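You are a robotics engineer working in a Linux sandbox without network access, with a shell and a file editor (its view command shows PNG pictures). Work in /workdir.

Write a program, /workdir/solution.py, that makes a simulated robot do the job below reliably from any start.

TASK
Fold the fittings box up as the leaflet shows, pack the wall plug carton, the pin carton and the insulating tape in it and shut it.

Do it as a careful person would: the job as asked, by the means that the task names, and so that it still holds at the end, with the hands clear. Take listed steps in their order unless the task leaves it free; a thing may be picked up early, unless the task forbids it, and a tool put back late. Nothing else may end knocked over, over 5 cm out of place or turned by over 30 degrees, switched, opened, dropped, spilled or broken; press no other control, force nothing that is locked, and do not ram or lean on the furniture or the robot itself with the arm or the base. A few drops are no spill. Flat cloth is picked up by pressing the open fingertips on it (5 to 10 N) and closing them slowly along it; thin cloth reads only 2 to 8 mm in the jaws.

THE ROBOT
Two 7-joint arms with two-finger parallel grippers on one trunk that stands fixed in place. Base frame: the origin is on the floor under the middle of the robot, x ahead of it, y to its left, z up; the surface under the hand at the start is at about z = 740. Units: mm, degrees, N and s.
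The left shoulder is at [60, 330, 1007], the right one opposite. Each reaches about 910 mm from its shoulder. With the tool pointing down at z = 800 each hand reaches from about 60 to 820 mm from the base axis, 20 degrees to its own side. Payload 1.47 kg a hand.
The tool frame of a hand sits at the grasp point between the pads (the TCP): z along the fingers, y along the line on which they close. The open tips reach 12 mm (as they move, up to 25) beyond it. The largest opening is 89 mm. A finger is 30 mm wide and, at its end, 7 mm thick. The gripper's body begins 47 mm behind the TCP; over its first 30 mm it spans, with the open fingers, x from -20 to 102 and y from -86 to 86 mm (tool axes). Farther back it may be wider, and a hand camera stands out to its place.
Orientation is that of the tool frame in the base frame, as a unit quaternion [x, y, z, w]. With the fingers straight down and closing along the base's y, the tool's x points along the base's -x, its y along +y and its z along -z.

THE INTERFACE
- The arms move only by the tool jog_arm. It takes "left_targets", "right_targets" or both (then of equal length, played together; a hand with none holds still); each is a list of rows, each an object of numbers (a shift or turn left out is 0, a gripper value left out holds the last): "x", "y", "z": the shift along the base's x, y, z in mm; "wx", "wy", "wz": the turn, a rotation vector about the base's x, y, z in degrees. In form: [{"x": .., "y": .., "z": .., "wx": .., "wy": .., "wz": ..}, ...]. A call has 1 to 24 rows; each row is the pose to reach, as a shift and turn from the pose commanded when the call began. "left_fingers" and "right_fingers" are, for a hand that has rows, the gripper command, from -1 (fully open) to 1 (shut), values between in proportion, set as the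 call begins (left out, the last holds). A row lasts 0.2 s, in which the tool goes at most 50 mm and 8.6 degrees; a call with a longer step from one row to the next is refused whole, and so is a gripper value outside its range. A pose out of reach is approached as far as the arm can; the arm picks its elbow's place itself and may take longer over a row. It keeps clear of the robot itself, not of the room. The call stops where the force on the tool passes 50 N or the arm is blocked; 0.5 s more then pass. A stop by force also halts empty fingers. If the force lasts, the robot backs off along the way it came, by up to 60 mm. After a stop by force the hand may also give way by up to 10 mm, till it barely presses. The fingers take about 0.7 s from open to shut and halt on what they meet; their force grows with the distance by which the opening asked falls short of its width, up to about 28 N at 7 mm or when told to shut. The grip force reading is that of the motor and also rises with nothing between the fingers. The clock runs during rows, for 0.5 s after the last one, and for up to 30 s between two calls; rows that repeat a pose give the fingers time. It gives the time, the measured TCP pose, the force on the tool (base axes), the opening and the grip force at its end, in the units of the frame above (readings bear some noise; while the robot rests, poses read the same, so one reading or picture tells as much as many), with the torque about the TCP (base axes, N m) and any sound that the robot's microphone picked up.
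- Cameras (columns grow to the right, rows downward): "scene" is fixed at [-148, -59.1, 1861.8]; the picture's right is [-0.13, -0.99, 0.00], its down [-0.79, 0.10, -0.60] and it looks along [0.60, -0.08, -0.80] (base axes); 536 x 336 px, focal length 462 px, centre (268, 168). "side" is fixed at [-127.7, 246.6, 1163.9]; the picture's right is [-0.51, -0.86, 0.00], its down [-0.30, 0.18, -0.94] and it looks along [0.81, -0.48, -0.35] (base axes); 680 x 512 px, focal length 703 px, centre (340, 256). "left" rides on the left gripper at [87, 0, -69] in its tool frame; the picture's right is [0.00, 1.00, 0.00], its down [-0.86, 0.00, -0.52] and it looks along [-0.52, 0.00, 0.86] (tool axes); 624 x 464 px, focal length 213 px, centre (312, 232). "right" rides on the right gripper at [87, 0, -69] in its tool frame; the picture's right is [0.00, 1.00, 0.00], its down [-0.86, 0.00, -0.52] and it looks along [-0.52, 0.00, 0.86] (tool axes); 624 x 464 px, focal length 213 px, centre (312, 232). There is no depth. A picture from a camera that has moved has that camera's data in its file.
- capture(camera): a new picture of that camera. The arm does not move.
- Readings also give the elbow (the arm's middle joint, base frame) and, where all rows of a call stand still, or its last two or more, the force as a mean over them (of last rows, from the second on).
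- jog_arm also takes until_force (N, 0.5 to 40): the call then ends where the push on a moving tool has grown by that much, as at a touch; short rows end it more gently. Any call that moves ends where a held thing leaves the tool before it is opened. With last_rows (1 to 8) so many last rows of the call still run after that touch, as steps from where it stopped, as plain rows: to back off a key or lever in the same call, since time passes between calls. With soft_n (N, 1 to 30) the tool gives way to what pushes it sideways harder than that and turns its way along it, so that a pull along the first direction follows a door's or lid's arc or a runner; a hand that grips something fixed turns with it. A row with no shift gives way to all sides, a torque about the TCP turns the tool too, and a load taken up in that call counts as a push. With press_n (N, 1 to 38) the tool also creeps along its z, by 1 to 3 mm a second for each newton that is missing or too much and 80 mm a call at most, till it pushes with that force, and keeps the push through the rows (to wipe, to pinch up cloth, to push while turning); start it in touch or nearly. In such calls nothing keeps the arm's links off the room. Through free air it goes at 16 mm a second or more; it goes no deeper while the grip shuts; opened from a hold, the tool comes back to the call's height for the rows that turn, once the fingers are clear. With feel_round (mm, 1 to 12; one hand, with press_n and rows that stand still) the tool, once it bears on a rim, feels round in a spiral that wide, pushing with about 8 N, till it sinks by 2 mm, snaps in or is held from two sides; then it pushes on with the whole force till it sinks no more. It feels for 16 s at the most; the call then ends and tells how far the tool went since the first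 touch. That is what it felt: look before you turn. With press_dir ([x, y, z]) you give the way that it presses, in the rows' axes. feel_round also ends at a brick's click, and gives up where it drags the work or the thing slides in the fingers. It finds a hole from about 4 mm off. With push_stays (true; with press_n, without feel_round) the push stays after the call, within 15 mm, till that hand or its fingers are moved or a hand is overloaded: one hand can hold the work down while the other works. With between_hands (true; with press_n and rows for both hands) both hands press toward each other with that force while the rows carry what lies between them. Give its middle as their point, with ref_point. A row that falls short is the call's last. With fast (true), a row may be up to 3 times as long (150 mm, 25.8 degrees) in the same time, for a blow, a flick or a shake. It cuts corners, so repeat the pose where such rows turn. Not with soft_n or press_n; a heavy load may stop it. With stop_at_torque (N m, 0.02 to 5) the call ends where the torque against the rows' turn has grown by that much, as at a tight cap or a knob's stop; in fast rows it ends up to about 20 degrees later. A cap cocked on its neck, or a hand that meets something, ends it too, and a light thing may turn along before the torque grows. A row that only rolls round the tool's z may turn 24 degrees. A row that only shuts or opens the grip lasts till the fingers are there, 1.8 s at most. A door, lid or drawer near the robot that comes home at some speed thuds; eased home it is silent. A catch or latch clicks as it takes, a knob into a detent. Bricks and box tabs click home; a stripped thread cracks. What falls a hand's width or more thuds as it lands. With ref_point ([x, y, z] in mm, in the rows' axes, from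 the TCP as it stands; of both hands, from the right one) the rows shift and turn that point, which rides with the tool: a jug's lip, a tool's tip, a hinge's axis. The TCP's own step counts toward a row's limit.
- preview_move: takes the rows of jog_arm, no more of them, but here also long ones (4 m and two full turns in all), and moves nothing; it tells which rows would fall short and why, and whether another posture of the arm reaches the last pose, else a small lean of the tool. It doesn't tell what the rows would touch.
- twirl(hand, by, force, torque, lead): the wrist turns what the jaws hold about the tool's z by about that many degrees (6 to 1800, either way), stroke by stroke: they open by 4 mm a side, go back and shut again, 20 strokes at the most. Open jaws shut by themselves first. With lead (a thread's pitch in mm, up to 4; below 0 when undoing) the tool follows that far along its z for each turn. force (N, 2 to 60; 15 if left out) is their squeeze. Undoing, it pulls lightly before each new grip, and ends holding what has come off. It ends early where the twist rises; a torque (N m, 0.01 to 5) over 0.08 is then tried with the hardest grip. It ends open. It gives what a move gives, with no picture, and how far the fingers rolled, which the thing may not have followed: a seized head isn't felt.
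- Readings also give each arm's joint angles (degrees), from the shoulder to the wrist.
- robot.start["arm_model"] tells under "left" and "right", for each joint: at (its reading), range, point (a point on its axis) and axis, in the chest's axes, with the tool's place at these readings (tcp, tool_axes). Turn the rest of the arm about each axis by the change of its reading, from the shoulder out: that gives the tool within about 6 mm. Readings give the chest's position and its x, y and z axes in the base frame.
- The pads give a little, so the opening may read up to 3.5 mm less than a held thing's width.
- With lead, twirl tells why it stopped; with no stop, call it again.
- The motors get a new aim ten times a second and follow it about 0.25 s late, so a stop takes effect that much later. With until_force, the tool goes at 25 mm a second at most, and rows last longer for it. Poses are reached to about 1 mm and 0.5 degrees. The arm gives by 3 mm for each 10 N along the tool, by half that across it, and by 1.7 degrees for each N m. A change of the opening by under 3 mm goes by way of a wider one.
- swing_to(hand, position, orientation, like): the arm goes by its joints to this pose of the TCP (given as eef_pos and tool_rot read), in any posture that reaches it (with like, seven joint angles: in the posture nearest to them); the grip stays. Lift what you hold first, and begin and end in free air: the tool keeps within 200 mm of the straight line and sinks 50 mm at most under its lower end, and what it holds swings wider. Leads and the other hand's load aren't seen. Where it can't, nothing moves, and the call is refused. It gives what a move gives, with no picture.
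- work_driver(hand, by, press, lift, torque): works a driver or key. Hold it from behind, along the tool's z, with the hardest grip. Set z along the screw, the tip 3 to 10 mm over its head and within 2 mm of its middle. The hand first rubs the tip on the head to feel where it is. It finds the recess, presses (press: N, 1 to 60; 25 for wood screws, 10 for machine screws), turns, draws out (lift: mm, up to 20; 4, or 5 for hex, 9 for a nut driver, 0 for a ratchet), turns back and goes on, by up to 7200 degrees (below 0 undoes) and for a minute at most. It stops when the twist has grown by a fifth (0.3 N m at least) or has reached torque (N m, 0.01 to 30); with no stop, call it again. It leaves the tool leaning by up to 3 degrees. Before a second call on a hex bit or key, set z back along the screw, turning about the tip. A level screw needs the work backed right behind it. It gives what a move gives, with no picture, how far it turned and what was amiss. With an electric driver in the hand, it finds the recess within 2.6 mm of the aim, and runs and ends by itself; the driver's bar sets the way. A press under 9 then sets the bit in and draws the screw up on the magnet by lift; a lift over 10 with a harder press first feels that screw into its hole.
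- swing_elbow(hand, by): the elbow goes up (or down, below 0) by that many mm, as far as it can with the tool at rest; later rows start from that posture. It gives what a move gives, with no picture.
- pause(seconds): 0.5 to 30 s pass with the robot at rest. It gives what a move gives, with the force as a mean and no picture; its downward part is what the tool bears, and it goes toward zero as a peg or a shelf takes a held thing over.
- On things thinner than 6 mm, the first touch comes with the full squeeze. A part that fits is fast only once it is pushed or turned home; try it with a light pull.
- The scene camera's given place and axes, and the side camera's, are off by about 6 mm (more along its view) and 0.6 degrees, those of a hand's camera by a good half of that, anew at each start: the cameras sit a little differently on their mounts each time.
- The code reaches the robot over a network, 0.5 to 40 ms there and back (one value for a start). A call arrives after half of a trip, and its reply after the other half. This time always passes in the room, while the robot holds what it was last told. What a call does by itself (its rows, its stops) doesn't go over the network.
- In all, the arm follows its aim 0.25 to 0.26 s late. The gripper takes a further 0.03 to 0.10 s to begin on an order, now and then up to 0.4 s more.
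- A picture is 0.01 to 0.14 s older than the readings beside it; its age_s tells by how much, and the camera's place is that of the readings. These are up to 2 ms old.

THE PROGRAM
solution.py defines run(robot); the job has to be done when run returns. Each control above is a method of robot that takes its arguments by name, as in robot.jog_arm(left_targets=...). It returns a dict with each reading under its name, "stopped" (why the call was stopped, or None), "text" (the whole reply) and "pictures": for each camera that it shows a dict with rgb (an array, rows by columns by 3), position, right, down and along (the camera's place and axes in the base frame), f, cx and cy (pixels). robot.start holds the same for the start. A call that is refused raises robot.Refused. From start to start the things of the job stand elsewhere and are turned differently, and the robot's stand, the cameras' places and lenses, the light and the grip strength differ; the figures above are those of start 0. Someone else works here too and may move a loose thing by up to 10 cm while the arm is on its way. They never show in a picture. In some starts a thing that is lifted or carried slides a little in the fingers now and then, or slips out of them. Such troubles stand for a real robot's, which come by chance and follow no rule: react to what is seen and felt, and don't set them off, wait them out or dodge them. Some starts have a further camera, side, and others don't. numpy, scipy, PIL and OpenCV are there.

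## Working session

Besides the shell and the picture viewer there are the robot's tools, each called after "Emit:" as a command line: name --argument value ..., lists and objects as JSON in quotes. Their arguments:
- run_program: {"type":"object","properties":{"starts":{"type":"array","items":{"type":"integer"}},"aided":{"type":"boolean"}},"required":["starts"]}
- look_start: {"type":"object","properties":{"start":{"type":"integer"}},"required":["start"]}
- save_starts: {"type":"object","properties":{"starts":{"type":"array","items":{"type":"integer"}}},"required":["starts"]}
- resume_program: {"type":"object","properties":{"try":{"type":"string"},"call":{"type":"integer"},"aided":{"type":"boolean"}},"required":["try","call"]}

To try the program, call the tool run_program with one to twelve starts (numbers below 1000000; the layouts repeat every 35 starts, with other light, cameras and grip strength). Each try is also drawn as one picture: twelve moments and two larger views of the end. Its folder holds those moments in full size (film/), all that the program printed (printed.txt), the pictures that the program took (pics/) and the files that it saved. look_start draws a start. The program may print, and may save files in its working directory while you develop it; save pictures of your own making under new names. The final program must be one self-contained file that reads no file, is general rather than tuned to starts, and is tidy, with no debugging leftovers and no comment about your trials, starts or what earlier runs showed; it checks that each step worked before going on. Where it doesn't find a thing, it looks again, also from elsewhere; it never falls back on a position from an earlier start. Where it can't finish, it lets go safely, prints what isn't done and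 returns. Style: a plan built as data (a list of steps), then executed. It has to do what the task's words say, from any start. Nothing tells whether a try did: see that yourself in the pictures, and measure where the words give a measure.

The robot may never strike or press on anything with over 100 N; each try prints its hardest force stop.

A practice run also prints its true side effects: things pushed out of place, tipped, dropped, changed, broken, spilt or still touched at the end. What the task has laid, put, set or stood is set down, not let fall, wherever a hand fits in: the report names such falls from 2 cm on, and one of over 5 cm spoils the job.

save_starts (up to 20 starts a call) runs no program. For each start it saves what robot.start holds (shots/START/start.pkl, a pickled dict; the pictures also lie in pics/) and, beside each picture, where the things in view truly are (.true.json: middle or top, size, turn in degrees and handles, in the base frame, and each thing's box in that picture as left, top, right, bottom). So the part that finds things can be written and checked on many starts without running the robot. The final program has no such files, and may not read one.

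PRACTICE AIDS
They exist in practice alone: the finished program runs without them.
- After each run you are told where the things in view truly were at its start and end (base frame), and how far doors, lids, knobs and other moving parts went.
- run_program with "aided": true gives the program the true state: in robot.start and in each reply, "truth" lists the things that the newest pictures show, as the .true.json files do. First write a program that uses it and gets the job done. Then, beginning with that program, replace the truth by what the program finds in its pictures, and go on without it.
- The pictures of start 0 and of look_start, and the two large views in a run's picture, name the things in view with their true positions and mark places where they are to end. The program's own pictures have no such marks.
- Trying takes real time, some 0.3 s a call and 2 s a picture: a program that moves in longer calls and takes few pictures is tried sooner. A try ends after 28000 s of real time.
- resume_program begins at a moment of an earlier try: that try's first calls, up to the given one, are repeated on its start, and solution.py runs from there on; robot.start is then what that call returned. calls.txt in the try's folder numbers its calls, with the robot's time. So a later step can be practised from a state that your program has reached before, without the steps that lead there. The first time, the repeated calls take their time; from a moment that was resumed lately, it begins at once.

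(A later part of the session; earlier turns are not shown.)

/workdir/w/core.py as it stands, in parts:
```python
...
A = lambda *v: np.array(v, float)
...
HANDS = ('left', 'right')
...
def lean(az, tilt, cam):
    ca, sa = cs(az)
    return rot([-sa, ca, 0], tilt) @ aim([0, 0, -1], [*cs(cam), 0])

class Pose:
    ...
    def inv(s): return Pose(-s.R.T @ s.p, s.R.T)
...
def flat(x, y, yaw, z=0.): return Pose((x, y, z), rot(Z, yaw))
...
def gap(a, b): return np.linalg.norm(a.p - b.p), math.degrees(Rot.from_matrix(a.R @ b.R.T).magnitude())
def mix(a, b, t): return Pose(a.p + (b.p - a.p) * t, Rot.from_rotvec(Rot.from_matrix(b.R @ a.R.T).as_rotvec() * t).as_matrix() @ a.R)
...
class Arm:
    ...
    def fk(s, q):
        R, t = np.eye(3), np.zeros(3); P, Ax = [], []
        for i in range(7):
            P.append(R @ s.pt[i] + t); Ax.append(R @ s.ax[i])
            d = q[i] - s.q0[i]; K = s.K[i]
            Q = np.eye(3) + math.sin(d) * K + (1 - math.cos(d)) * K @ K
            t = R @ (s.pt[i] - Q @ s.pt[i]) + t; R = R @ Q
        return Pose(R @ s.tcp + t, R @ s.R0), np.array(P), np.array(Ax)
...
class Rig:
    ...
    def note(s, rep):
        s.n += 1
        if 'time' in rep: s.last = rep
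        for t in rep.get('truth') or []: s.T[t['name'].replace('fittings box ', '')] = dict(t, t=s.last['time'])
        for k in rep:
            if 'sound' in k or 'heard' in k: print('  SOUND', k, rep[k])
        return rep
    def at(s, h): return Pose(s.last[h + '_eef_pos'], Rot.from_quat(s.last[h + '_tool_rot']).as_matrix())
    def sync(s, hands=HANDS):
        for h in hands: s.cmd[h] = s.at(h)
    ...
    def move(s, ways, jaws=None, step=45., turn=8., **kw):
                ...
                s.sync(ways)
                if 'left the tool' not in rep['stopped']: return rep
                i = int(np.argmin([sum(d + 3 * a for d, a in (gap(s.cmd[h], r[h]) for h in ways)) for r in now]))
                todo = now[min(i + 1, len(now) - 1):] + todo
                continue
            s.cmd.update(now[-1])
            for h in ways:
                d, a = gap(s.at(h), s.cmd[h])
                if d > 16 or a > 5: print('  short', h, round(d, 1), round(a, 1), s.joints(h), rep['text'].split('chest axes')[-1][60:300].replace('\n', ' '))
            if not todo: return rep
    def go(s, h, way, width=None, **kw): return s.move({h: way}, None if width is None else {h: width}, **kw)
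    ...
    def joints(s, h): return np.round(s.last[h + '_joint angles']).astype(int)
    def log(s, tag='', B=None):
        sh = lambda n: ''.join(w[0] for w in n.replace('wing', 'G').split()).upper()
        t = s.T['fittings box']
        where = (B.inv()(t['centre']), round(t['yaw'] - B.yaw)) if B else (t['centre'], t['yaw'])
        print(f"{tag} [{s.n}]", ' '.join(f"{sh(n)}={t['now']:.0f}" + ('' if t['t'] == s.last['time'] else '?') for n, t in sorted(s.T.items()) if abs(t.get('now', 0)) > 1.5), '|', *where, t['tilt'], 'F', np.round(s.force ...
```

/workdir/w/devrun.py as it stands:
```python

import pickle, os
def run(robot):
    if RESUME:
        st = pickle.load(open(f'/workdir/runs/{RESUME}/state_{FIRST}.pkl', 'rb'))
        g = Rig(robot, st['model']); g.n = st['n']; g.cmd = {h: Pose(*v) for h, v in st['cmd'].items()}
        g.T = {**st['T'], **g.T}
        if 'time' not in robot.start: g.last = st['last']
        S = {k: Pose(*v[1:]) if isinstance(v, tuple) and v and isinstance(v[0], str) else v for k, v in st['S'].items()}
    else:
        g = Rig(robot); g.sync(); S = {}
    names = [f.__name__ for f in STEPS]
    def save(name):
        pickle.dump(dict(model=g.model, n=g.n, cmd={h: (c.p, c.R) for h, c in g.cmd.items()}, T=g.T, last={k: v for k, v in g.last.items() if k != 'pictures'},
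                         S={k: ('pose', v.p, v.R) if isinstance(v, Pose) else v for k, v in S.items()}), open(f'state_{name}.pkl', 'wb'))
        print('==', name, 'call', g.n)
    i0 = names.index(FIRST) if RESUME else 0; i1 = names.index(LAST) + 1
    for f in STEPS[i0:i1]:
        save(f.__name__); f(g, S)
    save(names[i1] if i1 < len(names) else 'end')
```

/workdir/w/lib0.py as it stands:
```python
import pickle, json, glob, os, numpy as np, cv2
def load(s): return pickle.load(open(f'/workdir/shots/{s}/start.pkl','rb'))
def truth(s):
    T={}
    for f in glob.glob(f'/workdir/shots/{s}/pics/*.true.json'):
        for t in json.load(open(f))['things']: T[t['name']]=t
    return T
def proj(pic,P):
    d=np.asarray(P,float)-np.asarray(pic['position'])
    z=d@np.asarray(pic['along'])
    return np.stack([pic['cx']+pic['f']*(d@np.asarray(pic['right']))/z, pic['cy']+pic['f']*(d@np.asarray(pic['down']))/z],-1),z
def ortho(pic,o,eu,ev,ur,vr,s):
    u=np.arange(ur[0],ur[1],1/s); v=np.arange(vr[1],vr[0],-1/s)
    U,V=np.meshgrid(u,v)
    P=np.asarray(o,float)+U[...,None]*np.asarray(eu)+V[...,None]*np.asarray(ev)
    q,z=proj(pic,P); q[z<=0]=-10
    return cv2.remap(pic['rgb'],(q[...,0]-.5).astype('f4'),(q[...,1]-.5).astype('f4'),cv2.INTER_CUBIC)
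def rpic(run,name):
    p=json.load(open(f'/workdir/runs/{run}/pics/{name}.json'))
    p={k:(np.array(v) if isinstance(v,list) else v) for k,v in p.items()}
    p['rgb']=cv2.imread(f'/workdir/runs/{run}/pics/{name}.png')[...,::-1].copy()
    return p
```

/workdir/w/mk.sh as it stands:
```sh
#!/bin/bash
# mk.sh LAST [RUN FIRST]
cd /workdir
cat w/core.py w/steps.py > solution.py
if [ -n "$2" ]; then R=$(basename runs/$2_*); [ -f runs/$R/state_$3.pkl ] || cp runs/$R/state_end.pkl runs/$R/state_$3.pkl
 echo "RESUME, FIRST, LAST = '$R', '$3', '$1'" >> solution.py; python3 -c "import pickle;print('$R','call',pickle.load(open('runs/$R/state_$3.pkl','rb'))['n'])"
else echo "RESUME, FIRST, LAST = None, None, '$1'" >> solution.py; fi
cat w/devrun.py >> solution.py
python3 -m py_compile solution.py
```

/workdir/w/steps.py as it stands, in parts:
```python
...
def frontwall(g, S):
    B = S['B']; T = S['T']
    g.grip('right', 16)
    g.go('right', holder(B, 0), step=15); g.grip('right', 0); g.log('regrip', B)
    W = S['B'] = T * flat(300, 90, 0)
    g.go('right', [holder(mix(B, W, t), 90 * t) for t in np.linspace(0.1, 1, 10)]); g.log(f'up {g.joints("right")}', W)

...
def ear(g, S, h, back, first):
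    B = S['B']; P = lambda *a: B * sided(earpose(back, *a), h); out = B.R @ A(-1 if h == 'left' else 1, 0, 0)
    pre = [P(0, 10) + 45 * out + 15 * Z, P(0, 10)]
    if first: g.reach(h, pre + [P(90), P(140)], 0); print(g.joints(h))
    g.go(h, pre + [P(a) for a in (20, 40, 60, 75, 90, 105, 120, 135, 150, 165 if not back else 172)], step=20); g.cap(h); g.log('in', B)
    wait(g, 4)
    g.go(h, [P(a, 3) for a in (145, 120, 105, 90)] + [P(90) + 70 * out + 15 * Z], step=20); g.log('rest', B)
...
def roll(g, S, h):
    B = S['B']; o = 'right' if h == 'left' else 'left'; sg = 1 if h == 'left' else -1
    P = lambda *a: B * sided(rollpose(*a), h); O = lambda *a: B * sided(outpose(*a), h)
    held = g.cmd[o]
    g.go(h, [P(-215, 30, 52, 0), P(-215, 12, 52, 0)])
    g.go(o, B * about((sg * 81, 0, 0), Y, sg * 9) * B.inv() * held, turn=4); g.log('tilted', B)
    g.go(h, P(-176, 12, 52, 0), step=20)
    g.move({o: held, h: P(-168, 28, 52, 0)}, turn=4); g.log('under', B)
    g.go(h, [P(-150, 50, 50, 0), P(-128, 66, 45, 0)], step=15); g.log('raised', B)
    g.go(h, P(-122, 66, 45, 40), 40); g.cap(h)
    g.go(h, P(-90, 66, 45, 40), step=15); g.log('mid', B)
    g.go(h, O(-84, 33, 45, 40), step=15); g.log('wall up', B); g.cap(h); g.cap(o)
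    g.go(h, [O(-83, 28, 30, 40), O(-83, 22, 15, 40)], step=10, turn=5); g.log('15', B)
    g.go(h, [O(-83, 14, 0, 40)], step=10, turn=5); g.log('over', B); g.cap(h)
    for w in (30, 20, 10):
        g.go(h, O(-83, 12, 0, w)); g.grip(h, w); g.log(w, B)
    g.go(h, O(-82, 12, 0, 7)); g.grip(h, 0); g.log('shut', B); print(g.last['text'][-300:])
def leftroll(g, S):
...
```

```bash
cd /workdir; cat > w/o3.py <<'E'
exec(open('/workdir/w/off.py').read())
import sys; sys.path.insert(0,'w')
from lib0 import *
st=load(27); m=st['arm_model']
for h in HANDS:
    a=Arm(m[h],A(0,0,1007)); P0,P,Ax=a.fk(np.zeros(7)); print(h,'zero: tcp',P0.p,'z',P0.R[:,2],'x',P0.R[:,0]); print(np.c_[P,Ax])
for s in range(0,35,3):
    st=load(s); print(s,np.round(st['left_joint angles']),np.round(st['left_eef_pos']),np.round(st['right_joint angles']),np.round(st['right_eef_pos']))
def tab(s): return flat(480,322,-90) if s in (2,3,20,21) else flat(265,130,0) if s==13 else flat(261,0,-45)
for s in range(35):
    T=truth(s); I=tab(s).inv()
    print(s,*[f"({I(T[n]['centre'])[0]:.0f},{I(T[n]['centre'])[1]:.0f})" for n in ('fittings box','wall plug carton','insulating tape','pin carton')],round(T['fittings box']['yaw']-tab(s).yaw),end=' | ' if s%2==0 else '\n')
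E
python3 w/o3.py
```

```text
left zero: tcp [ -41.   330.  1889.3] z [ 0. -0.  1.] x [-1.  0.  0.]
[[  60.   330.  1007.     0.     0.    -1. ]
 [  60.   330.  1007.    -0.     1.     0. ]
 [  60.   330.  1300.    -0.    -0.    -1. ]
 [ 112.5  330.  1300.    -0.     1.     0. ]
 [  35.   330.  1642.5   -0.     0.    -1. ]
 [  35.   330.  1642.5    0.     1.     0. ]
 [ -41.   330.  1739.5   -0.     0.    -1. ]]
right zero: tcp [ -41.  -330.  1889.3] z [-0. -0.  1.] x [-1.  0. -0.]
[[  60.  -330.  1007.     0.     0.     1. ]
 [  60.  -330.  1007.     0.     1.     0. ]
 [  60.  -330.  1300.     0.    -0.     1. ]
 [ 112.5 -330.  1300.     0.     1.     0. ]
 [  35.  -330.  1642.5   -0.    -0.     1. ]
 [  35.  -330.  1642.5    0.     1.     0. ]
 [ -41.  -330.  1739.5   -0.    -0.     1. ]]
0 [  44.   -8.  -14.  116.   -2.   71. -150.] [ 447.  120. 1022.] [  79.  -38.  -60.  128.  -33.   76. -146.] [ 448. -290.  987.]
3 [  66.  -19.  -42.  114.  -13.   81. -152.] [ 453.  213. 1071.] [  28.   -6.    1.  109.    0.   76. -150.] [ 450. -108. 1053.]
6 [  44.  -21.   -9.  120.   -3.   80. -144.] [ 370.  127. 1072.] [ 103.  -55.  -73.  107.  -52.   94. -144.] [ 532. -347. 1010.]
9 [  49.  -12.  -20.  114.   -4.   77. -150.] [ 439.  146. 1055.] [  92.  -36.  -72.  120.  -35.   76. -146.] [ 492. -289.  984.]
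12 [  30.   -4.    0.  113.    0.   71. -150.] [ 452.   98. 1017.] [  95.  -54.  -72.  110.  -50.   92. -148.] [ 514. -382. 1009.]
15 [  24.   -2.    8.  113.    0.   69. -148.] [ 455.   85. 1003.] [  82.  -44.  -56.  120.  -35.   88. -144.] [ 445. -307. 1043.]
18 [ -12.   19.   27.   94.   -9.   69. -163.] [611. 224. 972.] [  89.  -41.  -57.  124.  -33.   83. -136.] [ 433. -233. 1022.]
21 [  53.  -24.  -27.  119.  -11.   83. -151.] [ 410.  214. 1081.] [  83.  -21.  -51.  122.  -17.   72. -141.] [ 435. -158. 1010.]
24 [  46.   -9.  -18.  122.   -3.   66. -150.] [443. 133. 992.] [  78.  -50.  -55.  127.  -39.   88. -143.] [ 422. -325. 1019.]
27 [  50.  -18.  -13.  117.   -4.   80. -141.] [ 377.  105. 1074.] [  66.  -19.  -36.  118.  -11.   78. -146.] [ 430. -171. 1054.]
30 [  24.   -2.    7.  118.    0.   64. -149.] [454.  90. 976.] [  75.  -50.  -55.  123.  -39.   92. -149.] [ 429. -369. 1040.]
33 [  38.   -8.    3.  107.    0.   81. -139.] [ 389.   40. 1081.] [  89.  -35.  -70.  109.  -33.   85. -155.] [ 506. -342. 1047.]
0 (390,78) (69,246) (122,152) (579,194) -15 | 1 (361,83) (129,172) (150,286) (616,255) 2
2 (310,104) (112,309) (47,192) (564,313) -1 | 3 (304,137) (4,294) (61,145) (526,233) 13
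4 (303,107) (71,296) (63,196) (554,346) 16 | 5 (299,158) (74,281) (88,165) (486,278) -38
6 (331,109) (101,346) (95,168) (634,181) -21 | 7 (196,121) (141,295) (16,207) (538,288) -36
8 (360,107) (168,292) (42,267) (540,312) -32 | 9 (247,129) (113,331) (-13,369) (611,204) -39
10 (424,110) (197,226) (99,253) (682,182) 19 | 11 (315,47) (157,280) (126,180) (665,200) 6
12 (284,79) (49,240) (49,24) (534,228) -37 | 13 (291,132) (68,160) (46,249) (608,351) 5
14 (288,74) (47,45) (75,262) (600,278) -21 | 15 (322,91) (141,212) (32,285) (586,186) -28
16 (264,101) (71,240) (39,333) (570,330) -11 | 17 (281,151) (33,153) (87,319) (540,255) -21
18 (238,90) (63,346) (60,220) (559,317) -3 | 19 (337,56) (120,169) (110,285) (662,190) 21
20 (377,123) (228,290) (146,182) (674,256) -21 | 21 (348,116) (98,265) (113,157) (595,250) 0
22 (367,107) (107,252) (126,140) (531,254) 26 | 23 (213,138) (131,332) (30,359) (508,317) 18
24 (321,89) (90,39) (54,309) (585,173) -17 | 25 (409,69) (272,257) (177,104) (565,190) -23
26 (450,79) (243,262) (250,168) (594,225) 4 | 27 (293,99) (105,264) (28,383) (568,302) -6
28 (274,124) (62,394) (41,240) (498,240) -16 | 29 (227,103) (74,182) (111,302) (575,293) -26
30 (340,83) (95,76) (190,190) (655,205) -29 | 31 (300,184) (62,424) (48,311) (610,175) 35
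32 (317,118) (98,296) (93,207) (625,233) 12 | 33 (347,93) (160,259) (139,28) (579,158) -24
34 (313,47) (163,188) (56,274) (544,190) -13 | 
```

```bash
cd /workdir; python3 - <<'E'
s=open('w/core.py').read()
s=s.replace("""        for k in rep:
            if 'sound' in k or 'heard' in k: print('  SOUND', k, rep[k])
""","""        for l in rep.get('text', '').split('\\n'):
            if s.n > 1 and not l.startswith(('time', 'left', 'right', 'chest', 'stopped', 'picture')) and l.strip(): print('  TXT', l[:230])
""")
s=s.replace("""s.joints(h), rep['text'].split('chest axes')[-1][60:300].replace('\\n', ' '))""","""s.joints(h), list(rep))
                if d > 40: raise SystemExit""")
open('w/core.py','w').write(s)
s=open('w/steps.py').read()
s=s.replace("T * flat(300, 90, 0)","flat(590, -130, -90, 740)")
s=s.replace("g.log('in', B)","g.log(f'in {g.joints(h)}', B)").replace("g.log('raised', B)","g.log(f'raised {g.joints(h)}', B)").replace("g.log('over', B)","g.log(f'over {g.joints(h)}', B)").replace("; print(g.last['text'][-300:])","")
open('w/steps.py','w').write(s)
s=open('w/devrun.py').read()
s=s.replace("        save(f.__name__); f(g, S)\n","        save(f.__name__)\n        try: f(g, S)\n        except SystemExit: return\n")
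open('w/devrun.py','w').write(s)
E
w/mk.sh leftroll 018 frontwall
```

```text
018_start27 call 20
```

Emit:
resume_program --try "018_start27" --call 20 --aided true

```text
start 27: the program ran to its end; ended at 115 s after 42 calls; force stops 0; side effects: fit box front is still touched; picture: runs/020_start27/film.png
truly, at the start (base frame, mm): fittings box middle [538.0, -137.0, 741.0], turned -51.0 degrees; wall plug carton middle [522.0, 113.0, 749.0], turned -44.0 degrees; fittings box inside top [541.0, -135.0, 742.0], turned -51.0 degrees; pin carton middle [876.0, -188.0, 748.0], turned 31.0 degrees; insulating tape middle [551.0, 251.0, 748.0], turned -9.0 degrees; fittings box front wall middle [480.0, -184.0, 741.0], turned to 0.0 degrees (shut 90.0, open 0.0); fittings box left front ear middle [419.0, -105.0, 741.0], turned to -0.0 degrees (shut 90.0, open 0.0); fittings box left outer wall middle [471.0, -54.0, 741.0], turned to -0.0 degrees (shut 90.0, open 0.0); fittings box left wall top middle [453.0, -32.0, 741.0], turned to -0.0 degrees (shut 90.0, open 0.0); fittings box right front ear middle [543.0, -260.0, 741.0], turned to -0.0 degrees (shut 90.0, open 0.0); fittings box left inner wall middle [436.0, -10.0, 741.0], turned to -0.0 degrees (shut 90.0, open 0.0); fittings box right outer wall middle [604.0, -221.0, 741.0], turned to -0.0 degrees (shut 90.0, open 0.0); fittings box back wall middle [596.0, -91.0, 741.0], turned to -0.0 degrees (shut 90.0, open 0.0); fittings box left back ear middle [532.0, -14.0, 741.0], turned to 0.0 degrees (shut 90.0, open 0.0); fittings box right wall top middle [622.0, -243.0, 741.0], turned to -0.0 degrees (shut 90.0, open 0.0); fittings box right back ear middle [656.0, -169.0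, 741.0], turned to 0.0 degrees (shut 90.0, open 0.0)
truly, at the end (base frame, mm): fittings box middle [609.0, -132.0, 741.0], turned -89.0 degrees; wall plug carton middle [522.0, 113.0, 749.0], turned -44.0 degrees; fittings box inside top [613.0, -132.0, 742.0], turned -89.0 degrees; pin carton middle [876.0, -188.0, 748.0], turned 31.0 degrees; insulating tape middle [551.0, 251.0, 748.0], turned -9.0 degrees; fittings box left front ear middle [561.0, -54.0, 773.0], turned to 88.2 degrees (shut 90.0, open 0.0); fittings box left outer wall middle [607.0, -25.0, 741.0], turned to 0.8 degrees (shut 90.0, open 0.0); fittings box front wall middle [545.0, -133.0, 761.0], turned to 52.3 degrees (shut 90.0, open 0.0); fittings box right front ear middle [548.0, -232.0, 760.0], turned to 0.5 degrees (shut 90.0, open 0.0); fittings box left wall top middle [606.0, 3.0, 743.0], turned to 30.9 degrees (shut 90.0, open 0.0); fittings box left back ear middle [662.0, -31.0, 764.0], turned to 0.0 degrees (shut 90.0, open 0.0); fittings box left inner wall middle [606.0, 27.0, 757.0], turned to -0.6 degrees (shut 90.0, open 0.0); fittings box right outer wall middle [612.0, -239.0, 741.0], turned to 0.5 degrees (shut 90.0, open 0.0); fittings box left lid wing middle [682.0, -39.0, 838.0], turned to 1.4 degrees (shut 90.0, open 0.0); fittings box back wall middle [665.0, -130.0, 766.0], turned to 74.9 degrees (shut 90.0, open 0.0); fittings box right wall top middle [612.0, -267.0, 742.0], turned to 1.2 degrees (shut 90.0, open 0.0)
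truly, parts that move: fittings box front wall turns from 90 (shut) to 0 (open) degrees: 0 at the start, -1.5 to 89.7 on the way, 52.3 at the end; fittings box left front ear turns from 90 (shut) to 0 (open) degrees: -0 at the start, -0 to 166.2 on the way, 88.2 at the end; fittings box left outer wall turns from 90 (shut) to 0 (open) degrees: -0 at the start, -0 to 2.3 on the way, 0.8 at the end; fittings box left wall top turns from 90 (shut) to 0 (open) degrees: -0 at the start, -0 to 34.7 on the way, 30.9 at the end; fittings box right front ear turns from 90 (shut) to 0 (open) degrees: -0 at the start, -0 to 0.5 on the way, 0.5 at the end; fittings box left inner wall turns from 90 (shut) to 0 (open) degrees: -0 at the start, -0.6 to 13.7 on the way, -0.6 at the end; fittings box right outer wall turns from 90 (shut) to 0 (open) degrees: -0 at the start, -1.9 to 2.4 on the way, 0.5 at the end; fittings box back wall turns from 90 (shut) to 0 (open) degrees: -0 at the start, -0.1 to 140.9 on the way, 74.9 at the end
 so far', 'truth', 'pictures']
10 [56] BW=75 FW=89 LFE=86 LWT=31 | [1. 1. 2.] 0 1 F [0 0 1] [0 0 5] w 10.2 1.6
  TXT hardest press of base, trunk or arm so far: 55 N
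  TXT stops so far: 3
  short left 13.7 15.5 [ 78  76 -78  86  90  81 173] ['stopped', 'text', 'time', 'left_eef_pos', 'left_tool_rot', 'left_ft_force', 'left_ft_torque', 'left_gripper_width', 'left_gripper_force', 'left_joint angles', 'left_elbow', 'right_eef_pos', 'right_tool_rot', 'right_ft_force', 'right_ft_torque', 'right_gripper_width', 'right_gripper_force', 'right_joint angles', 'right_elbow', "left joints allow a turn about the tool's z of", 'chest position', 'chest axes', 'hardest press of base, trunk or arm so far', 'stops so far', 'truth', 'pictures']
  TXT hardest press of base, trunk or arm so far: 55 N
  TXT stops so far: 3
  short left 12.7 14.8 [ 78  76 -78  85  90  81 174] ['stopped', 'text', 'time', 'left_eef_pos', 'left_tool_rot', 'left_ft_force', 'left_mean force', 'left_ft_torque', 'left_gripper_width', 'left_gripper_force', 'left_joint angles', 'left_elbow', 'right_eef_pos', 'right_tool_rot', 'right_ft_force', 'right_mean force', 'right_ft_torque', 'right_gripper_width', 'right_gripper_force', 'right_joint angles', 'right_elbow', "left joints allow a turn about the tool's z of", 'chest position', 'chest axes', 'hardest press of base, trunk or arm so far', 'stops so far', 'truth', 'pictures']
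shut [58] BW=75 FW=89 LFE=89 LWT=31 | [0. 1. 2.] 0 1 F [ 1 -5  1] [1 3 5] w 6.0 1.6
  TXT hardest press of base, trunk or arm so far: 55 N
  TXT stops so far: 3
  TXT hardest press of base, trunk or arm so far: 55 N
  TXT stops so far: 3
  short left 13.8 15.2 [ 78  76 -78  86  90  81 173] ['stopped', 'text', 'time', 'left_eef_pos', 'left_tool_rot', 'left_ft_force', 'left_mean force', 'left_ft_torque', 'left_gripper_width', 'left_gripper_force', 'left_joint angles', 'left_elbow', 'right_eef_pos', 'right_tool_rot', 'right_ft_force', 'right_mean force', 'right_ft_torque', 'right_gripper_width', 'right_gripper_force', 'right_joint angles', 'right_elbow', "left joints allow a turn about the tool's z of", 'chest position', 'chest axes', 'hardest press of base, trunk or arm so far', 'stops so far', 'truth', 'pictures']
open [60] BW=75 FW=89 LFE=88 LWT=31 | [1. 0. 2.] 0 1 F [ 0 -1  0] [0 1 3] w 24.6 1.6
  TXT hardest press of base, trunk or arm so far: 55 N
  TXT stops so far: 3
open [61] BW=75 FW=52 LFE=88 LWT=31 | [ 2. 19.  1.] 1 0 F [0 0 0] [1 1 0] w 24.6 24.9
  TXT taken
== end call 62
```

```bash
cd /workdir; grep -v "so far" runs/020_start27/printed.txt | cut -c1-190 | head -40; grep short runs/020_start27/printed.txt | cut -c1-70 | head -8
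```

```text
== frontwall call 20
regrip [23] BW=77 | [1.2 0.4 1. ] 0 1 F [ 0 -1 -1] [0 0 0] w 44.7 1.6
up [149 -87 -87  90 101 -80 -32] [24] BW=74 FW=90 | [1. 0. 1.] 0 0 F [1 0 1] [-1 -1  5] w 44.7 1.6
== leftears call 24
  TXT the left wrist leant on something, up to 47 N
  stopped: stopped in row 16 (left hand): the arm was blocked (hand on something outside); the commanded pose is now the measured one
[ 27  57 -34  64  81  91 147]
  TXT the left wrist leant on something, up to 58 N
  stopped: stopped in row 5 (left hand): the arm was blocked (hand on something outside); the commanded pose is now the measured one
  TXT taken
in [ 26  58 -32  63  81  88 145] [28] BW=74 FW=89 | [1. 1. 1.] 0 0 F [ 0 -1  1] [0 1 2] w 0.0 1.6
rest [30] BW=74? FW=89 | [1. 1. 1.] 0 0 F [0 0 1] [ 1 -1  2] w 0.0 1.6
  TXT taken
in [ 52  46 -30 100  90  56 146] [32] BW=76 FW=89 LFE=166 | [1. 1. 1.] 0 0 F [1 0 0] [ 0 -1  3] w 0.0 1.6
rest [34] BW=76 FW=89 LFE=96 | [1. 1. 1.] 0 0 F [0 0 0] [ 0 -1  3] w 0.0 1.6
seat [35] BW=76? FW=89 LFE=96 | [1. 1. 1.] 0 0 F [1 0 0] [-1  0  3] w 0.0 1.6
  TXT the left wrist leant on something, up to 59 N
  stopped: stopped in row 5 (left hand): the arm was blocked (hand on something outside); the commanded pose is now the measured one
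nudge [36] BW=76 FW=89 LFE=96? | [1. 0. 1.] 0 0 F [0 1 0] [-1 -1  4] w 0.0 1.6
== leftroll call 36
  TXT the left wrist leant on something, up to 9 N
tilted [38] BW=76 FW=89 LFE=96 ROW=2 RWT=4 | [ 2.  1. 14.] 0 7 F [0 0 0] [0 2 6] w 0.0 1.6
under [40] BW=75 FW=89 LFE=96 LIW=14 LOW=2 LWT=35 | [2. 1. 2.] 0 1 F [ 0  0 -1] [-1  0  4] w 0.0 1.6
raised [ 47  38 -34 104  81  61 147] [41] BW=75? FW=89 LFE=96 LWT=31 | [1. 1. 2.] 0 1 F [-1  0  0] [0 0 4] w 0.0 1.6
  TXT taken
mid [44] BW=75? FW=89 LFE=96 LWT=31 | [1. 1. 2.] 0 1 F [0 1 0] [0 1 3] w 40.2 1.6
wall up [45] BW=75 FW=89 LFE=96 LWT=31 | [1. 1. 2.] 0 1 F [1 1 0] [0 0 3] w 40.2 1.6
  TXT taken
  TXT taken
15 [48] BW=75 FW=89 LFE=96 LWT=31 | [2. 1. 2.] 0 1 F [0 0 0] [0 0 4] w 40.2 1.6
over [ 78  75 -77  83  89  80 176] [49] BW=75 FW=89 LFE=96 LWT=31 | [1. 1. 2.] 0 1 F [0 0 0] [0 0 4] w 40.2 1.6
  TXT taken
30 [52] BW=75 FW=89 LFE=96 LWT=31 | [1. 1. 2.] 0 1 F [-1 -1  0] [0 0 3] w 30.0 1.6
20 [54] BW=75 FW=89 LFE=96 LWT=31 | [1. 1. 2.] 0 1 F [0 0 0] [0 0 4] w 20.0 1.6
10 [56] BW=75 FW=89 LFE=86 LWT=31 | [1. 1. 2.] 0 1 F [0 0 1] [0 0 5] w 10.2 1.6
shut [58] BW=75 FW=89 LFE=89 LWT=31 | [0. 1. 2.] 0 1 F [ 1 -5  1] [1 3 5] w 6.0 1.6
open [60] BW=75 FW=89 LFE=88 LWT=31 | [1. 0. 2.] 0 1 F [ 0 -1  0] [0 1 3] w 24.6 1.6
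open [61] BW=75 FW=52 LFE=88 LWT=31 | [ 2. 19.  1.] 1 0 F [0 0 0] [1 1 0] w 24.6 24.9
  TXT taken
== end call 62
  short left 14.2 15.5 [ 78  75 -77  83  89  80 176] ['stopped', 'text
  short left 14.1 15.5 [ 78  75 -77  84  89  80 175] ['stopped', 'text
  short left 14.1 15.5 [ 78  75 -77  84  89  80 174] ['stopped', 'text
  short left 14.0 15.5 [ 78  75 -77  85  89  80 174] ['stopped', 'text
  short left 14.2 15.5 [ 78  75 -77  85  89  80 174] ['stopped', 'text
  short left 14.1 15.5 [ 78  76 -78  86  90  81 173] ['stopped', 'text
  short left 13.6 15.5 [ 78  76 -78  86  90  81 173] ['stopped', 'text
  short left 13.7 15.5 [ 78  76 -78  86  90  81 173] ['stopped', 'text
```

View /workdir/runs/020_start27/film.png

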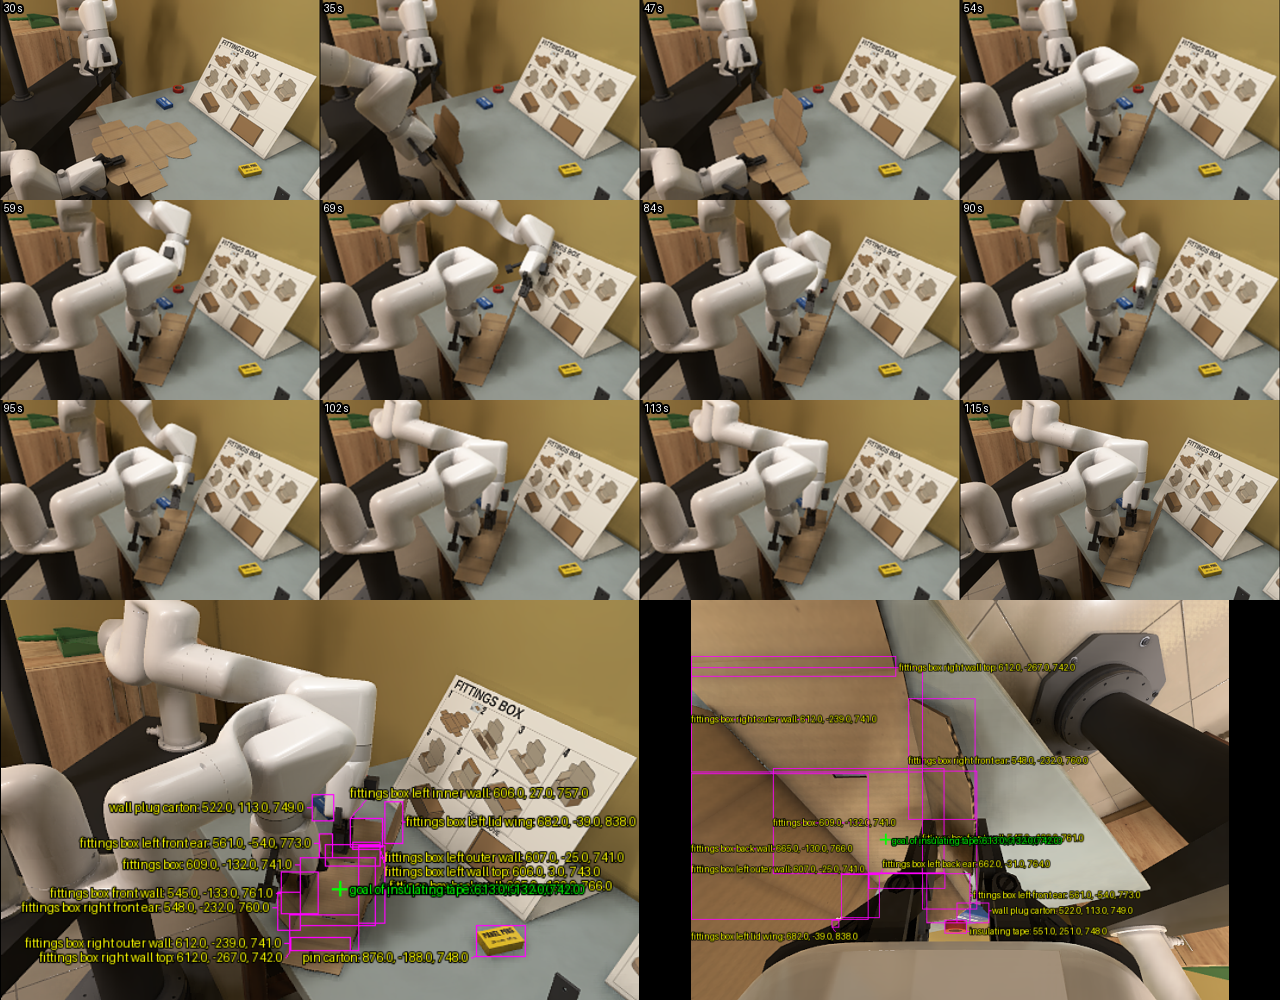

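```bash
cd /workdir
sed -i "s/'stopped', 'picture')) and/'stopped', 'picture', 'hardest', 'stops so', 'taken')) and/; s/s.joints(h), list(rep))/s.joints(h))/" w/core.py
cat > w/e9.py <<'E'

import pickle
def run(robot):
    g = Rig(robot); g.sync(); log = []
    def rec(kind): log.append((kind, {h: (g.cmd[h].p, g.cmd[h].R, np.array(g.last[h + '_joint angles']), np.array(g.last[h + '_eef_pos'])) for h in HANDS}))
    rec('start')
    def sided(P):
        M = np.diag([1., -1, 1]); return Pose(M @ P.p, M @ P.R @ np.diag([1., -1, 1]))
    goals = [Pose((450, -260, 1050), lean(0, 0, 180 + 0)), Pose((560, -260, 1000), lean(0, 0, -90)), Pose((560, -200, 1000), lean(-90, 50, -90)), Pose((420, -220, 1000), lean(-160, 50, -60)),
             Pose((420, -240, 950), lean(-135, 85, -45)), Pose((500, -200, 1000), lean(-45, 15, -45)), Pose((350, -300, 1000), lean(0, 0, 0)), Pose((650, -300, 1050), lean(180, 20, 0)), Pose((450, -260, 1050), lean(0, 0, 30))]
    goals[0] = Pose((450, -260, 1050), lean(0, 0, -120))
    for G in goals:
        a = dict(g.cmd); tg = {'right': G, 'left': sided(G)}
        n = max(math.ceil(max(d / 45, t / 8)) for d, t in (gap(a[h], tg[h]) for h in HANDS)); n = 3 * math.ceil(n / 3)
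        for k in range(3, n + 1, 3):
            g.move({h: [mix(a[h], tg[h], j / n) for j in (k - 2, k - 1, k)] for h in HANDS}); rec('move')
        g.move({h: [g.cmd[h]] * 6 for h in HANDS}); rec('rest')
        print(g.joints('left'), g.joints('right'))
    pickle.dump(log, open('log.pkl', 'wb'))
E
cat w/core.py w/e9.py > solution.py
```

```text
(no output)
```

Emit:
run_program --starts '[21]' --aided true

```text
start 21: the program ran to its end; ended at 8 s after 6 calls; force stops 0; side effects: none; picture: runs/021_start21/film.png
truly, at the start (base frame, mm): fittings box middle [596.0, -26.0, 741.0], turned -90.0 degrees; wall plug carton middle [745.0, 224.0, 749.0], turned 44.0 degrees; fittings box inside top [600.0, -26.0, 742.0], turned -90.0 degrees; pin carton middle [730.0, -273.0, 748.0], turned -117.0 degrees; insulating tape middle [637.0, 209.0, 748.0], turned 174.0 degrees; fittings box right front ear middle [523.0, -125.0, 741.0], turned to -0.0 degrees (shut 90.0, open 0.0); fittings box front wall middle [521.0, -26.0, 741.0], turned to 0.0 degrees (shut 90.0, open 0.0); fittings box right wall top middle [595.0, -161.0, 741.0], turned to -0.0 degrees (shut 90.0, open 0.0); fittings box right outer wall middle [595.0, -133.0, 741.0], turned to -0.0 degrees (shut 90.0, open 0.0); fittings box right inner wall middle [595.0, -189.0, 741.0], turned to -0.0 degrees (shut 90.0, open 0.0); fittings box right back ear middle [668.0, -126.0, 741.0], turned to 0.0 degrees (shut 90.0, open 0.0); fittings box left front ear middle [523.0, 73.0, 741.0], turned to -0.0 degrees (shut 90.0, open 0.0); wide washer middle [560.0, -403.0, 759.0], turned 0.0 degrees; fittings box back wall middle [670.0, -26.0, 741.0], turned to -0.0 degrees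 (shut 90.0, open 0.0); fittings box left outer wall middle [596.0, 81.0, 741.0], turned to -0.0 degrees (shut 90.0, open 0.0); fittings box left inner wall middle [596.0, 137.0, 741.0], turned to -0.0 degrees (shut 90.0, open 0.0)
truly, at the end (base frame, mm): fittings box middle [596.0, -26.0, 741.0], turned -90.0 degrees; wall plug carton middle [745.0, 224.0, 749.0], turned 44.0 degrees; fittings box inside top [600.0, -26.0, 742.0], turned -90.0 degrees; pin carton middle [730.0, -273.0, 748.0], turned -117.0 degrees; insulating tape middle [637.0, 209.0, 748.0], turned 174.0 degrees; wide washer middle [560.0, -403.0, 759.0], turned 0.0 degrees; fittings box right inner wall middle [595.0, -189.0, 741.0], turned to -0.0 degrees (shut 90.0, open 0.0); fittings box right front ear middle [523.0, -125.0, 741.0], turned to -0.0 degrees (shut 90.0, open 0.0); fittings box right wall top middle [595.0, -161.0, 741.0], turned to -0.0 degrees (shut 90.0, open 0.0); fittings box left inner wall middle [596.0, 137.0, 741.0], turned to -0.0 degrees (shut 90.0, open 0.0); fittings box right outer wall middle [595.0, -133.0, 741.0], turned to -0.0 degrees (shut 90.0, open 0.0); wide washer middle [560.0, -458.0, 759.0], turned 0.0 degrees; fittings box left wall top middle [596.0, 109.0, 741.0], turned to -0.0 degrees (shut 90.0, open 0.0); fittings box left front ear middle [523.0, 73.0, 741.0], turned to -0.0 degrees (shut 90.0, open 0.0); fittings box left outer wall middle [596.0, 81.0, 741.0], turned to -0.0 degrees (shut 90.0, open 0.0); washer holder middle [560.0, -485.0, 751.0], turned -90.0 degrees
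truly, parts that move: fittings box right front ear turns from 90 (shut) to 0 (open) degrees: -0 at the start, -0 to -0 on the way, -0 at the end; fittings box front wall turns from 90 (shut) to 0 (open) degrees: 0 at the start, 0 to 0 on the way, 0 at the end; fittings box right wall top turns from 90 (shut) to 0 (open) degrees: -0 at the start, -0 to -0 on the way, -0 at the end; fittings box right outer wall turns from 90 (shut) to 0 (open) degrees: -0 at the start, -0 to -0 on the way, -0 at the end; fittings box right inner wall turns from 90 (shut) to 0 (open) degrees: -0 at the start, -0 to -0 on the way, -0 at the end; fittings box right back ear turns from 90 (shut) to 0 (open) degrees: 0 at the start, 0 to 0 on the way, 0 at the end; fittings box left front ear turns from 90 (shut) to 0 (open) degrees: -0 at the start, -0 to -0 on the way, -0 at the end; fittings box back wall turns from 90 (shut) to 0 (open) degrees: -0 at the start, -0 to -0 on the way, -0 at the end
[ 120  -79  -51  113  -62  120 -175] [ 120  -79  -51  113  -61  120 -175]
  short left 34.0 8.5 [ 147 -103  -31  108  -84  150 -175]
  short right 32.8 8.3 [ 149 -104  -30  108  -86  151 -175]
  short left 92.3 23.3 [ 153 -106  -26  108  -89  155 -175]
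```

```bash
cd /workdir; python3 - <<'E'
s=open('w/e9.py').read()
s=s.replace("    goals[0] = Pose((450, -260, 1050), lean(0, 0, -120))\n","    goals[:1] = [Pose((450, -260, 1050), lean(0, 0, 90)), Pose((450, -260, 1050), lean(0, 0, 0))]\n")
open('w/e9.py','w').write(s)
E
cat w/core.py w/e9.py > solution.py
```

```text
(no output)
```

Emit:
run_program --starts '[21]'

```text
start 21: the program ran to its end; ended at 56 s after 42 calls; force stops 0; side effects: none; picture: runs/022_start21/film.png
truly, at the start (base frame, mm): fittings box middle [596.0, -26.0, 741.0], turned -90.0 degrees; wall plug carton middle [745.0, 224.0, 749.0], turned 44.0 degrees; fittings box inside top [600.0, -26.0, 742.0], turned -90.0 degrees; pin carton middle [730.0, -273.0, 748.0], turned -117.0 degrees; insulating tape middle [637.0, 209.0, 748.0], turned 174.0 degrees; fittings box right front ear middle [523.0, -125.0, 741.0], turned to -0.0 degrees (shut 90.0, open 0.0); fittings box front wall middle [521.0, -26.0, 741.0], turned to 0.0 degrees (shut 90.0, open 0.0); fittings box right wall top middle [595.0, -161.0, 741.0], turned to -0.0 degrees (shut 90.0, open 0.0); fittings box right outer wall middle [595.0, -133.0, 741.0], turned to -0.0 degrees (shut 90.0, open 0.0); fittings box right inner wall middle [595.0, -189.0, 741.0], turned to -0.0 degrees (shut 90.0, open 0.0); fittings box right back ear middle [668.0, -126.0, 741.0], turned to 0.0 degrees (shut 90.0, open 0.0); fittings box left front ear middle [523.0, 73.0, 741.0], turned to -0.0 degrees (shut 90.0, open 0.0); wide washer middle [560.0, -403.0, 759.0], turned 0.0 degrees; fittings box back wall middle [670.0, -26.0, 741.0], turned to -0.0 degrees (shut 90.0, open 0.0); fittings box left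 outer wall middle [596.0, 81.0, 741.0], turned to -0.0 degrees (shut 90.0, open 0.0); fittings box left inner wall middle [596.0, 137.0, 741.0], turned to -0.0 degrees (shut 90.0, open 0.0)
truly, at the end (base frame, mm): fittings box middle [596.0, -26.0, 741.0], turned -90.0 degrees; wall plug carton middle [745.0, 224.0, 749.0], turned 44.0 degrees; fittings box inside top [600.0, -26.0, 742.0], turned -90.0 degrees; pin carton middle [730.0, -273.0, 748.0], turned -117.0 degrees; insulating tape middle [637.0, 209.0, 748.0], turned 174.0 degrees; wide washer middle [560.0, -403.0, 759.0], turned 0.0 degrees; fittings box right front ear middle [523.0, -125.0, 741.0], turned to -0.0 degrees (shut 90.0, open 0.0); fittings box right inner wall middle [595.0, -189.0, 741.0], turned to -0.0 degrees (shut 90.0, open 0.0); fittings box right wall top middle [595.0, -161.0, 741.0], turned to -0.0 degrees (shut 90.0, open 0.0); fittings box left inner wall middle [596.0, 137.0, 741.0], turned to -0.0 degrees (shut 90.0, open 0.0); fittings box right outer wall middle [595.0, -133.0, 741.0], turned to -0.0 degrees (shut 90.0, open 0.0); wide washer middle [560.0, -458.0, 759.0], turned 0.0 degrees; fittings box left front ear middle [523.0, 73.0, 741.0], turned to -0.0 degrees (shut 90.0, open 0.0); fittings box left wall top middle [596.0, 109.0, 741.0], turned to -0.0 degrees (shut 90.0, open 0.0); fittings box left outer wall middle [596.0, 81.0, 741.0], turned to -0.0 degrees (shut 90.0, open 0.0); washer holder middle [560.0, -485.0, 751.0], turned -90.0 degrees
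truly, parts that move: fittings box right front ear turns from 90 (shut) to 0 (open) degrees: -0 at the start, -0 to -0 on the way, -0 at the end; fittings box front wall turns from 90 (shut) to 0 (open) degrees: 0 at the start, 0 to 0 on the way, 0 at the end; fittings box right wall top turns from 90 (shut) to 0 (open) degrees: -0 at the start, -0 to -0 on the way, -0 at the end; fittings box right outer wall turns from 90 (shut) to 0 (open) degrees: -0 at the start, -0 to -0 on the way, -0 at the end; fittings box right inner wall turns from 90 (shut) to 0 (open) degrees: -0 at the start, -0 to -0 on the way, -0 at the end; fittings box right back ear turns from 90 (shut) to 0 (open) degrees: 0 at the start, 0 to 0 on the way, 0 at the end; fittings box left front ear turns from 90 (shut) to 0 (open) degrees: -0 at the start, -0 to -0 on the way, -0 at the end; fittings box back wall turns from 90 (shut) to 0 (open) degrees: -0 at the start, -0 to -0 on the way, -0 at the end
[ 35 -17 -21 120  -6  77 -74] [ 58 -22 -40 120 -14  78 -67]
[ 22 -16 -10 120  -3  76  13] [ 42 -18 -27 120  -8  77  18]
[ 16   5  -8 105   1  70  97] [ 33   6 -26 105   3  70  96]
[  4   9 -10 111  54  76  63] [ 24  10 -31 110  56  78  61]
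[ 14 -48  12 172  40   7  47] [ 18 -47   5 174  24   4  59]
[ -3 -23 -16 172 109  67 -64] [ -9 -22 -10 172 110  69 -64]
[ -8   3  19 107  12  78  53] [-14   4  25 107  11  78  53]
[ -5 -38   9 144   6  74   0] [-10 -38  12 144   8  74  -2]
[ -7   7  11 102  -3  51   5] [-12   7  16 102  -4  51   6]
[ -3 -17  12 120   3  76 -23] [-11 -16  18 119   5  76 -25]
```

```bash
cd /workdir; cat > w/o4.py <<'E'
exec(open('/workdir/w/off.py').read())
import sys; sys.path.insert(0,'w')
from lib0 import *
m=load(21)['arm_model']; log=pickle.load(open('runs/022_start21/log.pkl','rb'))
def jac(a,q):
    now,P,Ax=a.fk(q); return now,np.vstack([np.cross(Ax,now.p-P).T/200,Ax.T])
for h in HANDS:
    a=Arm(m[h],A(0,0,1007)); print(h)
    for (k0,d0),(k1,d1) in zip(log,log[1:]):
        q0,q1=np.radians(d0[h][2]),np.radians(d1[h][2]); _,J=jac(a,(q0+q1)/2)
        n=np.linalg.svd(J)[2][-1]; n=n*np.sign(n[np.argmax(abs(n[[0,2]]))*2])
        if h=='right': print(k1,np.round(d1[h][2]).astype(int),np.round(n*10).astype(int),round(np.degrees(n@(q1-q0)),1),round(np.degrees(np.linalg.norm(q1-q0))))
E
python3 w/o4.py
```

```text
left
right
move [  76  -22  -47  122  -17   74 -122] [ 7 -3 -5  0 -3  1  3] -1.1 21
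move [  69  -22  -44  122  -16   75 -103] [ 7 -3 -5  0 -3  1  3] -1.0 20
move [ 64 -23 -42 121 -16  76 -84] [ 7 -2 -5  0 -3  1  3] 1.4 20
move [ 58 -22 -40 120 -14  78 -67] [ 7 -2 -5  0 -3  1  3] -1.1 19
rest [ 58 -22 -40 120 -14  78 -67] [ 7 -2 -5  0 -3  1  3] 0.0 0
move [ 53 -21 -36 120 -12  78 -46] [ 7 -2 -5  0 -3  1  3] -1.1 22
move [ 51 -20 -34 120 -11  78 -25] [ 7 -2 -6  0 -3  1  2] 1.7 22
move [ 46 -19 -31 120 -10  77  -4] [ 7 -2 -6  0 -3  0  2] -1.1 22
move [ 42 -18 -27 120  -8  77  18] [ 7 -1 -6  0 -2  0  2] -1.1 22
rest [ 42 -18 -27 120  -8  77  18] [ 7 -1 -6  0 -2  0  2] -0.0 0
move [ 39 -12 -26 117  -6  74  37] [ 7 -1 -6  0 -2  0  2] -1.0 21
move [ 36  -6 -26 113  -3  72  56] [ 7 -1 -7  0 -1  0  1] -1.0 21
move [ 34   0 -26 109   0  71  76] [ 7  0 -7  0  0  0  0] -0.9 21
move [ 33   6 -26 105   3  70  96] [-7  0  7  0  0  0  0] 0.7 21
rest [ 33   6 -26 105   3  70  96] [-7  0  7  0 -1  0  1] 0.1 0
move [ 29   6 -27 106  20  69  84] [-7  0  7  0 -1  0  1] 0.4 21
move [ 24   7 -27 108  39  72  73] [-7  0  7  0 -1  0  1] 0.4 22
move [ 24  10 -31 110  57  78  61] [-7 -1  7  0 -1 -1  1] -6.2 23
rest [ 24  10 -31 110  56  78  61] [-7 -1  7  0 -1 -1  1] 0.1 0
move [ 29  -7 -28 127  46  56  57] [-7  0  7  0  0  0  0] -0.2 35
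move [ 27 -23 -20 144  36  36  57] [ 7 -1 -6  0 -2 -1  2] 0.1 34
move [ 22 -36  -9 159  28  19  58] [ 5 -1 -5  0 -5 -1  4] 0.0 30
move [ 17 -47   5 174  24   4  59] [-3  0  4 -1  7  1 -5] 0.2 28
rest [ 18 -47   5 174  24   4  59] [-1  0  3 -1  8  0 -5] -0.1 0
move [  0 -45  10 171 116  30 -36] [ 5  0 -5  1 -5 -4  3] -95.0 136
move [ -9 -22 -10 172 110  69 -64] [ 7  0 -6  0  0 -3 -2] -1.0 57
rest [ -9 -22 -10 172 110  69 -64] [-7  0  7  0  1  2  1] 0.1 0
move [ -6 -30   2 163  95  46 -32] [ 7  0 -7  0 -1 -3 -1] 0.5 45
move [ -9 -26  11 150  62  45   4] [ 7  0 -6  0 -2 -3  1] 0.8 52
move [-15 -15  19 132  33  57  32] [ 7  1 -6  0 -2 -2  2] 0.2 48
move [-14   3  25 107  11  78  53] [ 7  0 -7  0 -1  0  1] -0.7 48
rest [-14   4  25 107  11  78  53] [-7  0  7  0  0  0  0] -0.1 0
move [-14 -16  21 126  11  76  24] [ 7  0 -7  0 -1  0  1] -0.0 40
move [-10 -38  12 144   8  74  -2] [ 7  1 -6  0 -3 -1  3] -0.0 40
rest [-10 -38  12 144   8  74  -2] [ 7  1 -5  0 -4 -1  4] -0.1 0
move [-12 -23  14 132   6  64   0] [ 7  1 -6  0 -3  0  3] 0.6 22
move [-13  -8  15 118   2  56   2] [ 7  0 -6  0 -2  0  2] 0.5 22
move [-12   7  16 102  -4  52   6] [ 7  0 -7  0  0  0  0] 0.4 23
rest [-12   7  16 102  -4  51   6] [-7  0  7  0 -1  0  1] -0.0 0
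move [-11  -6  16 112   2  63 -11] [-7  0  7  0  0  0  0] -0.2 27
move [-11 -17  18 120   5  76 -25] [ 7  0 -7  0 -1  0  1] -4.2 24
rest [-11 -16  18 119   5  76 -25] [ 7  1 -6  0 -2  0  2] 0.0 0
```

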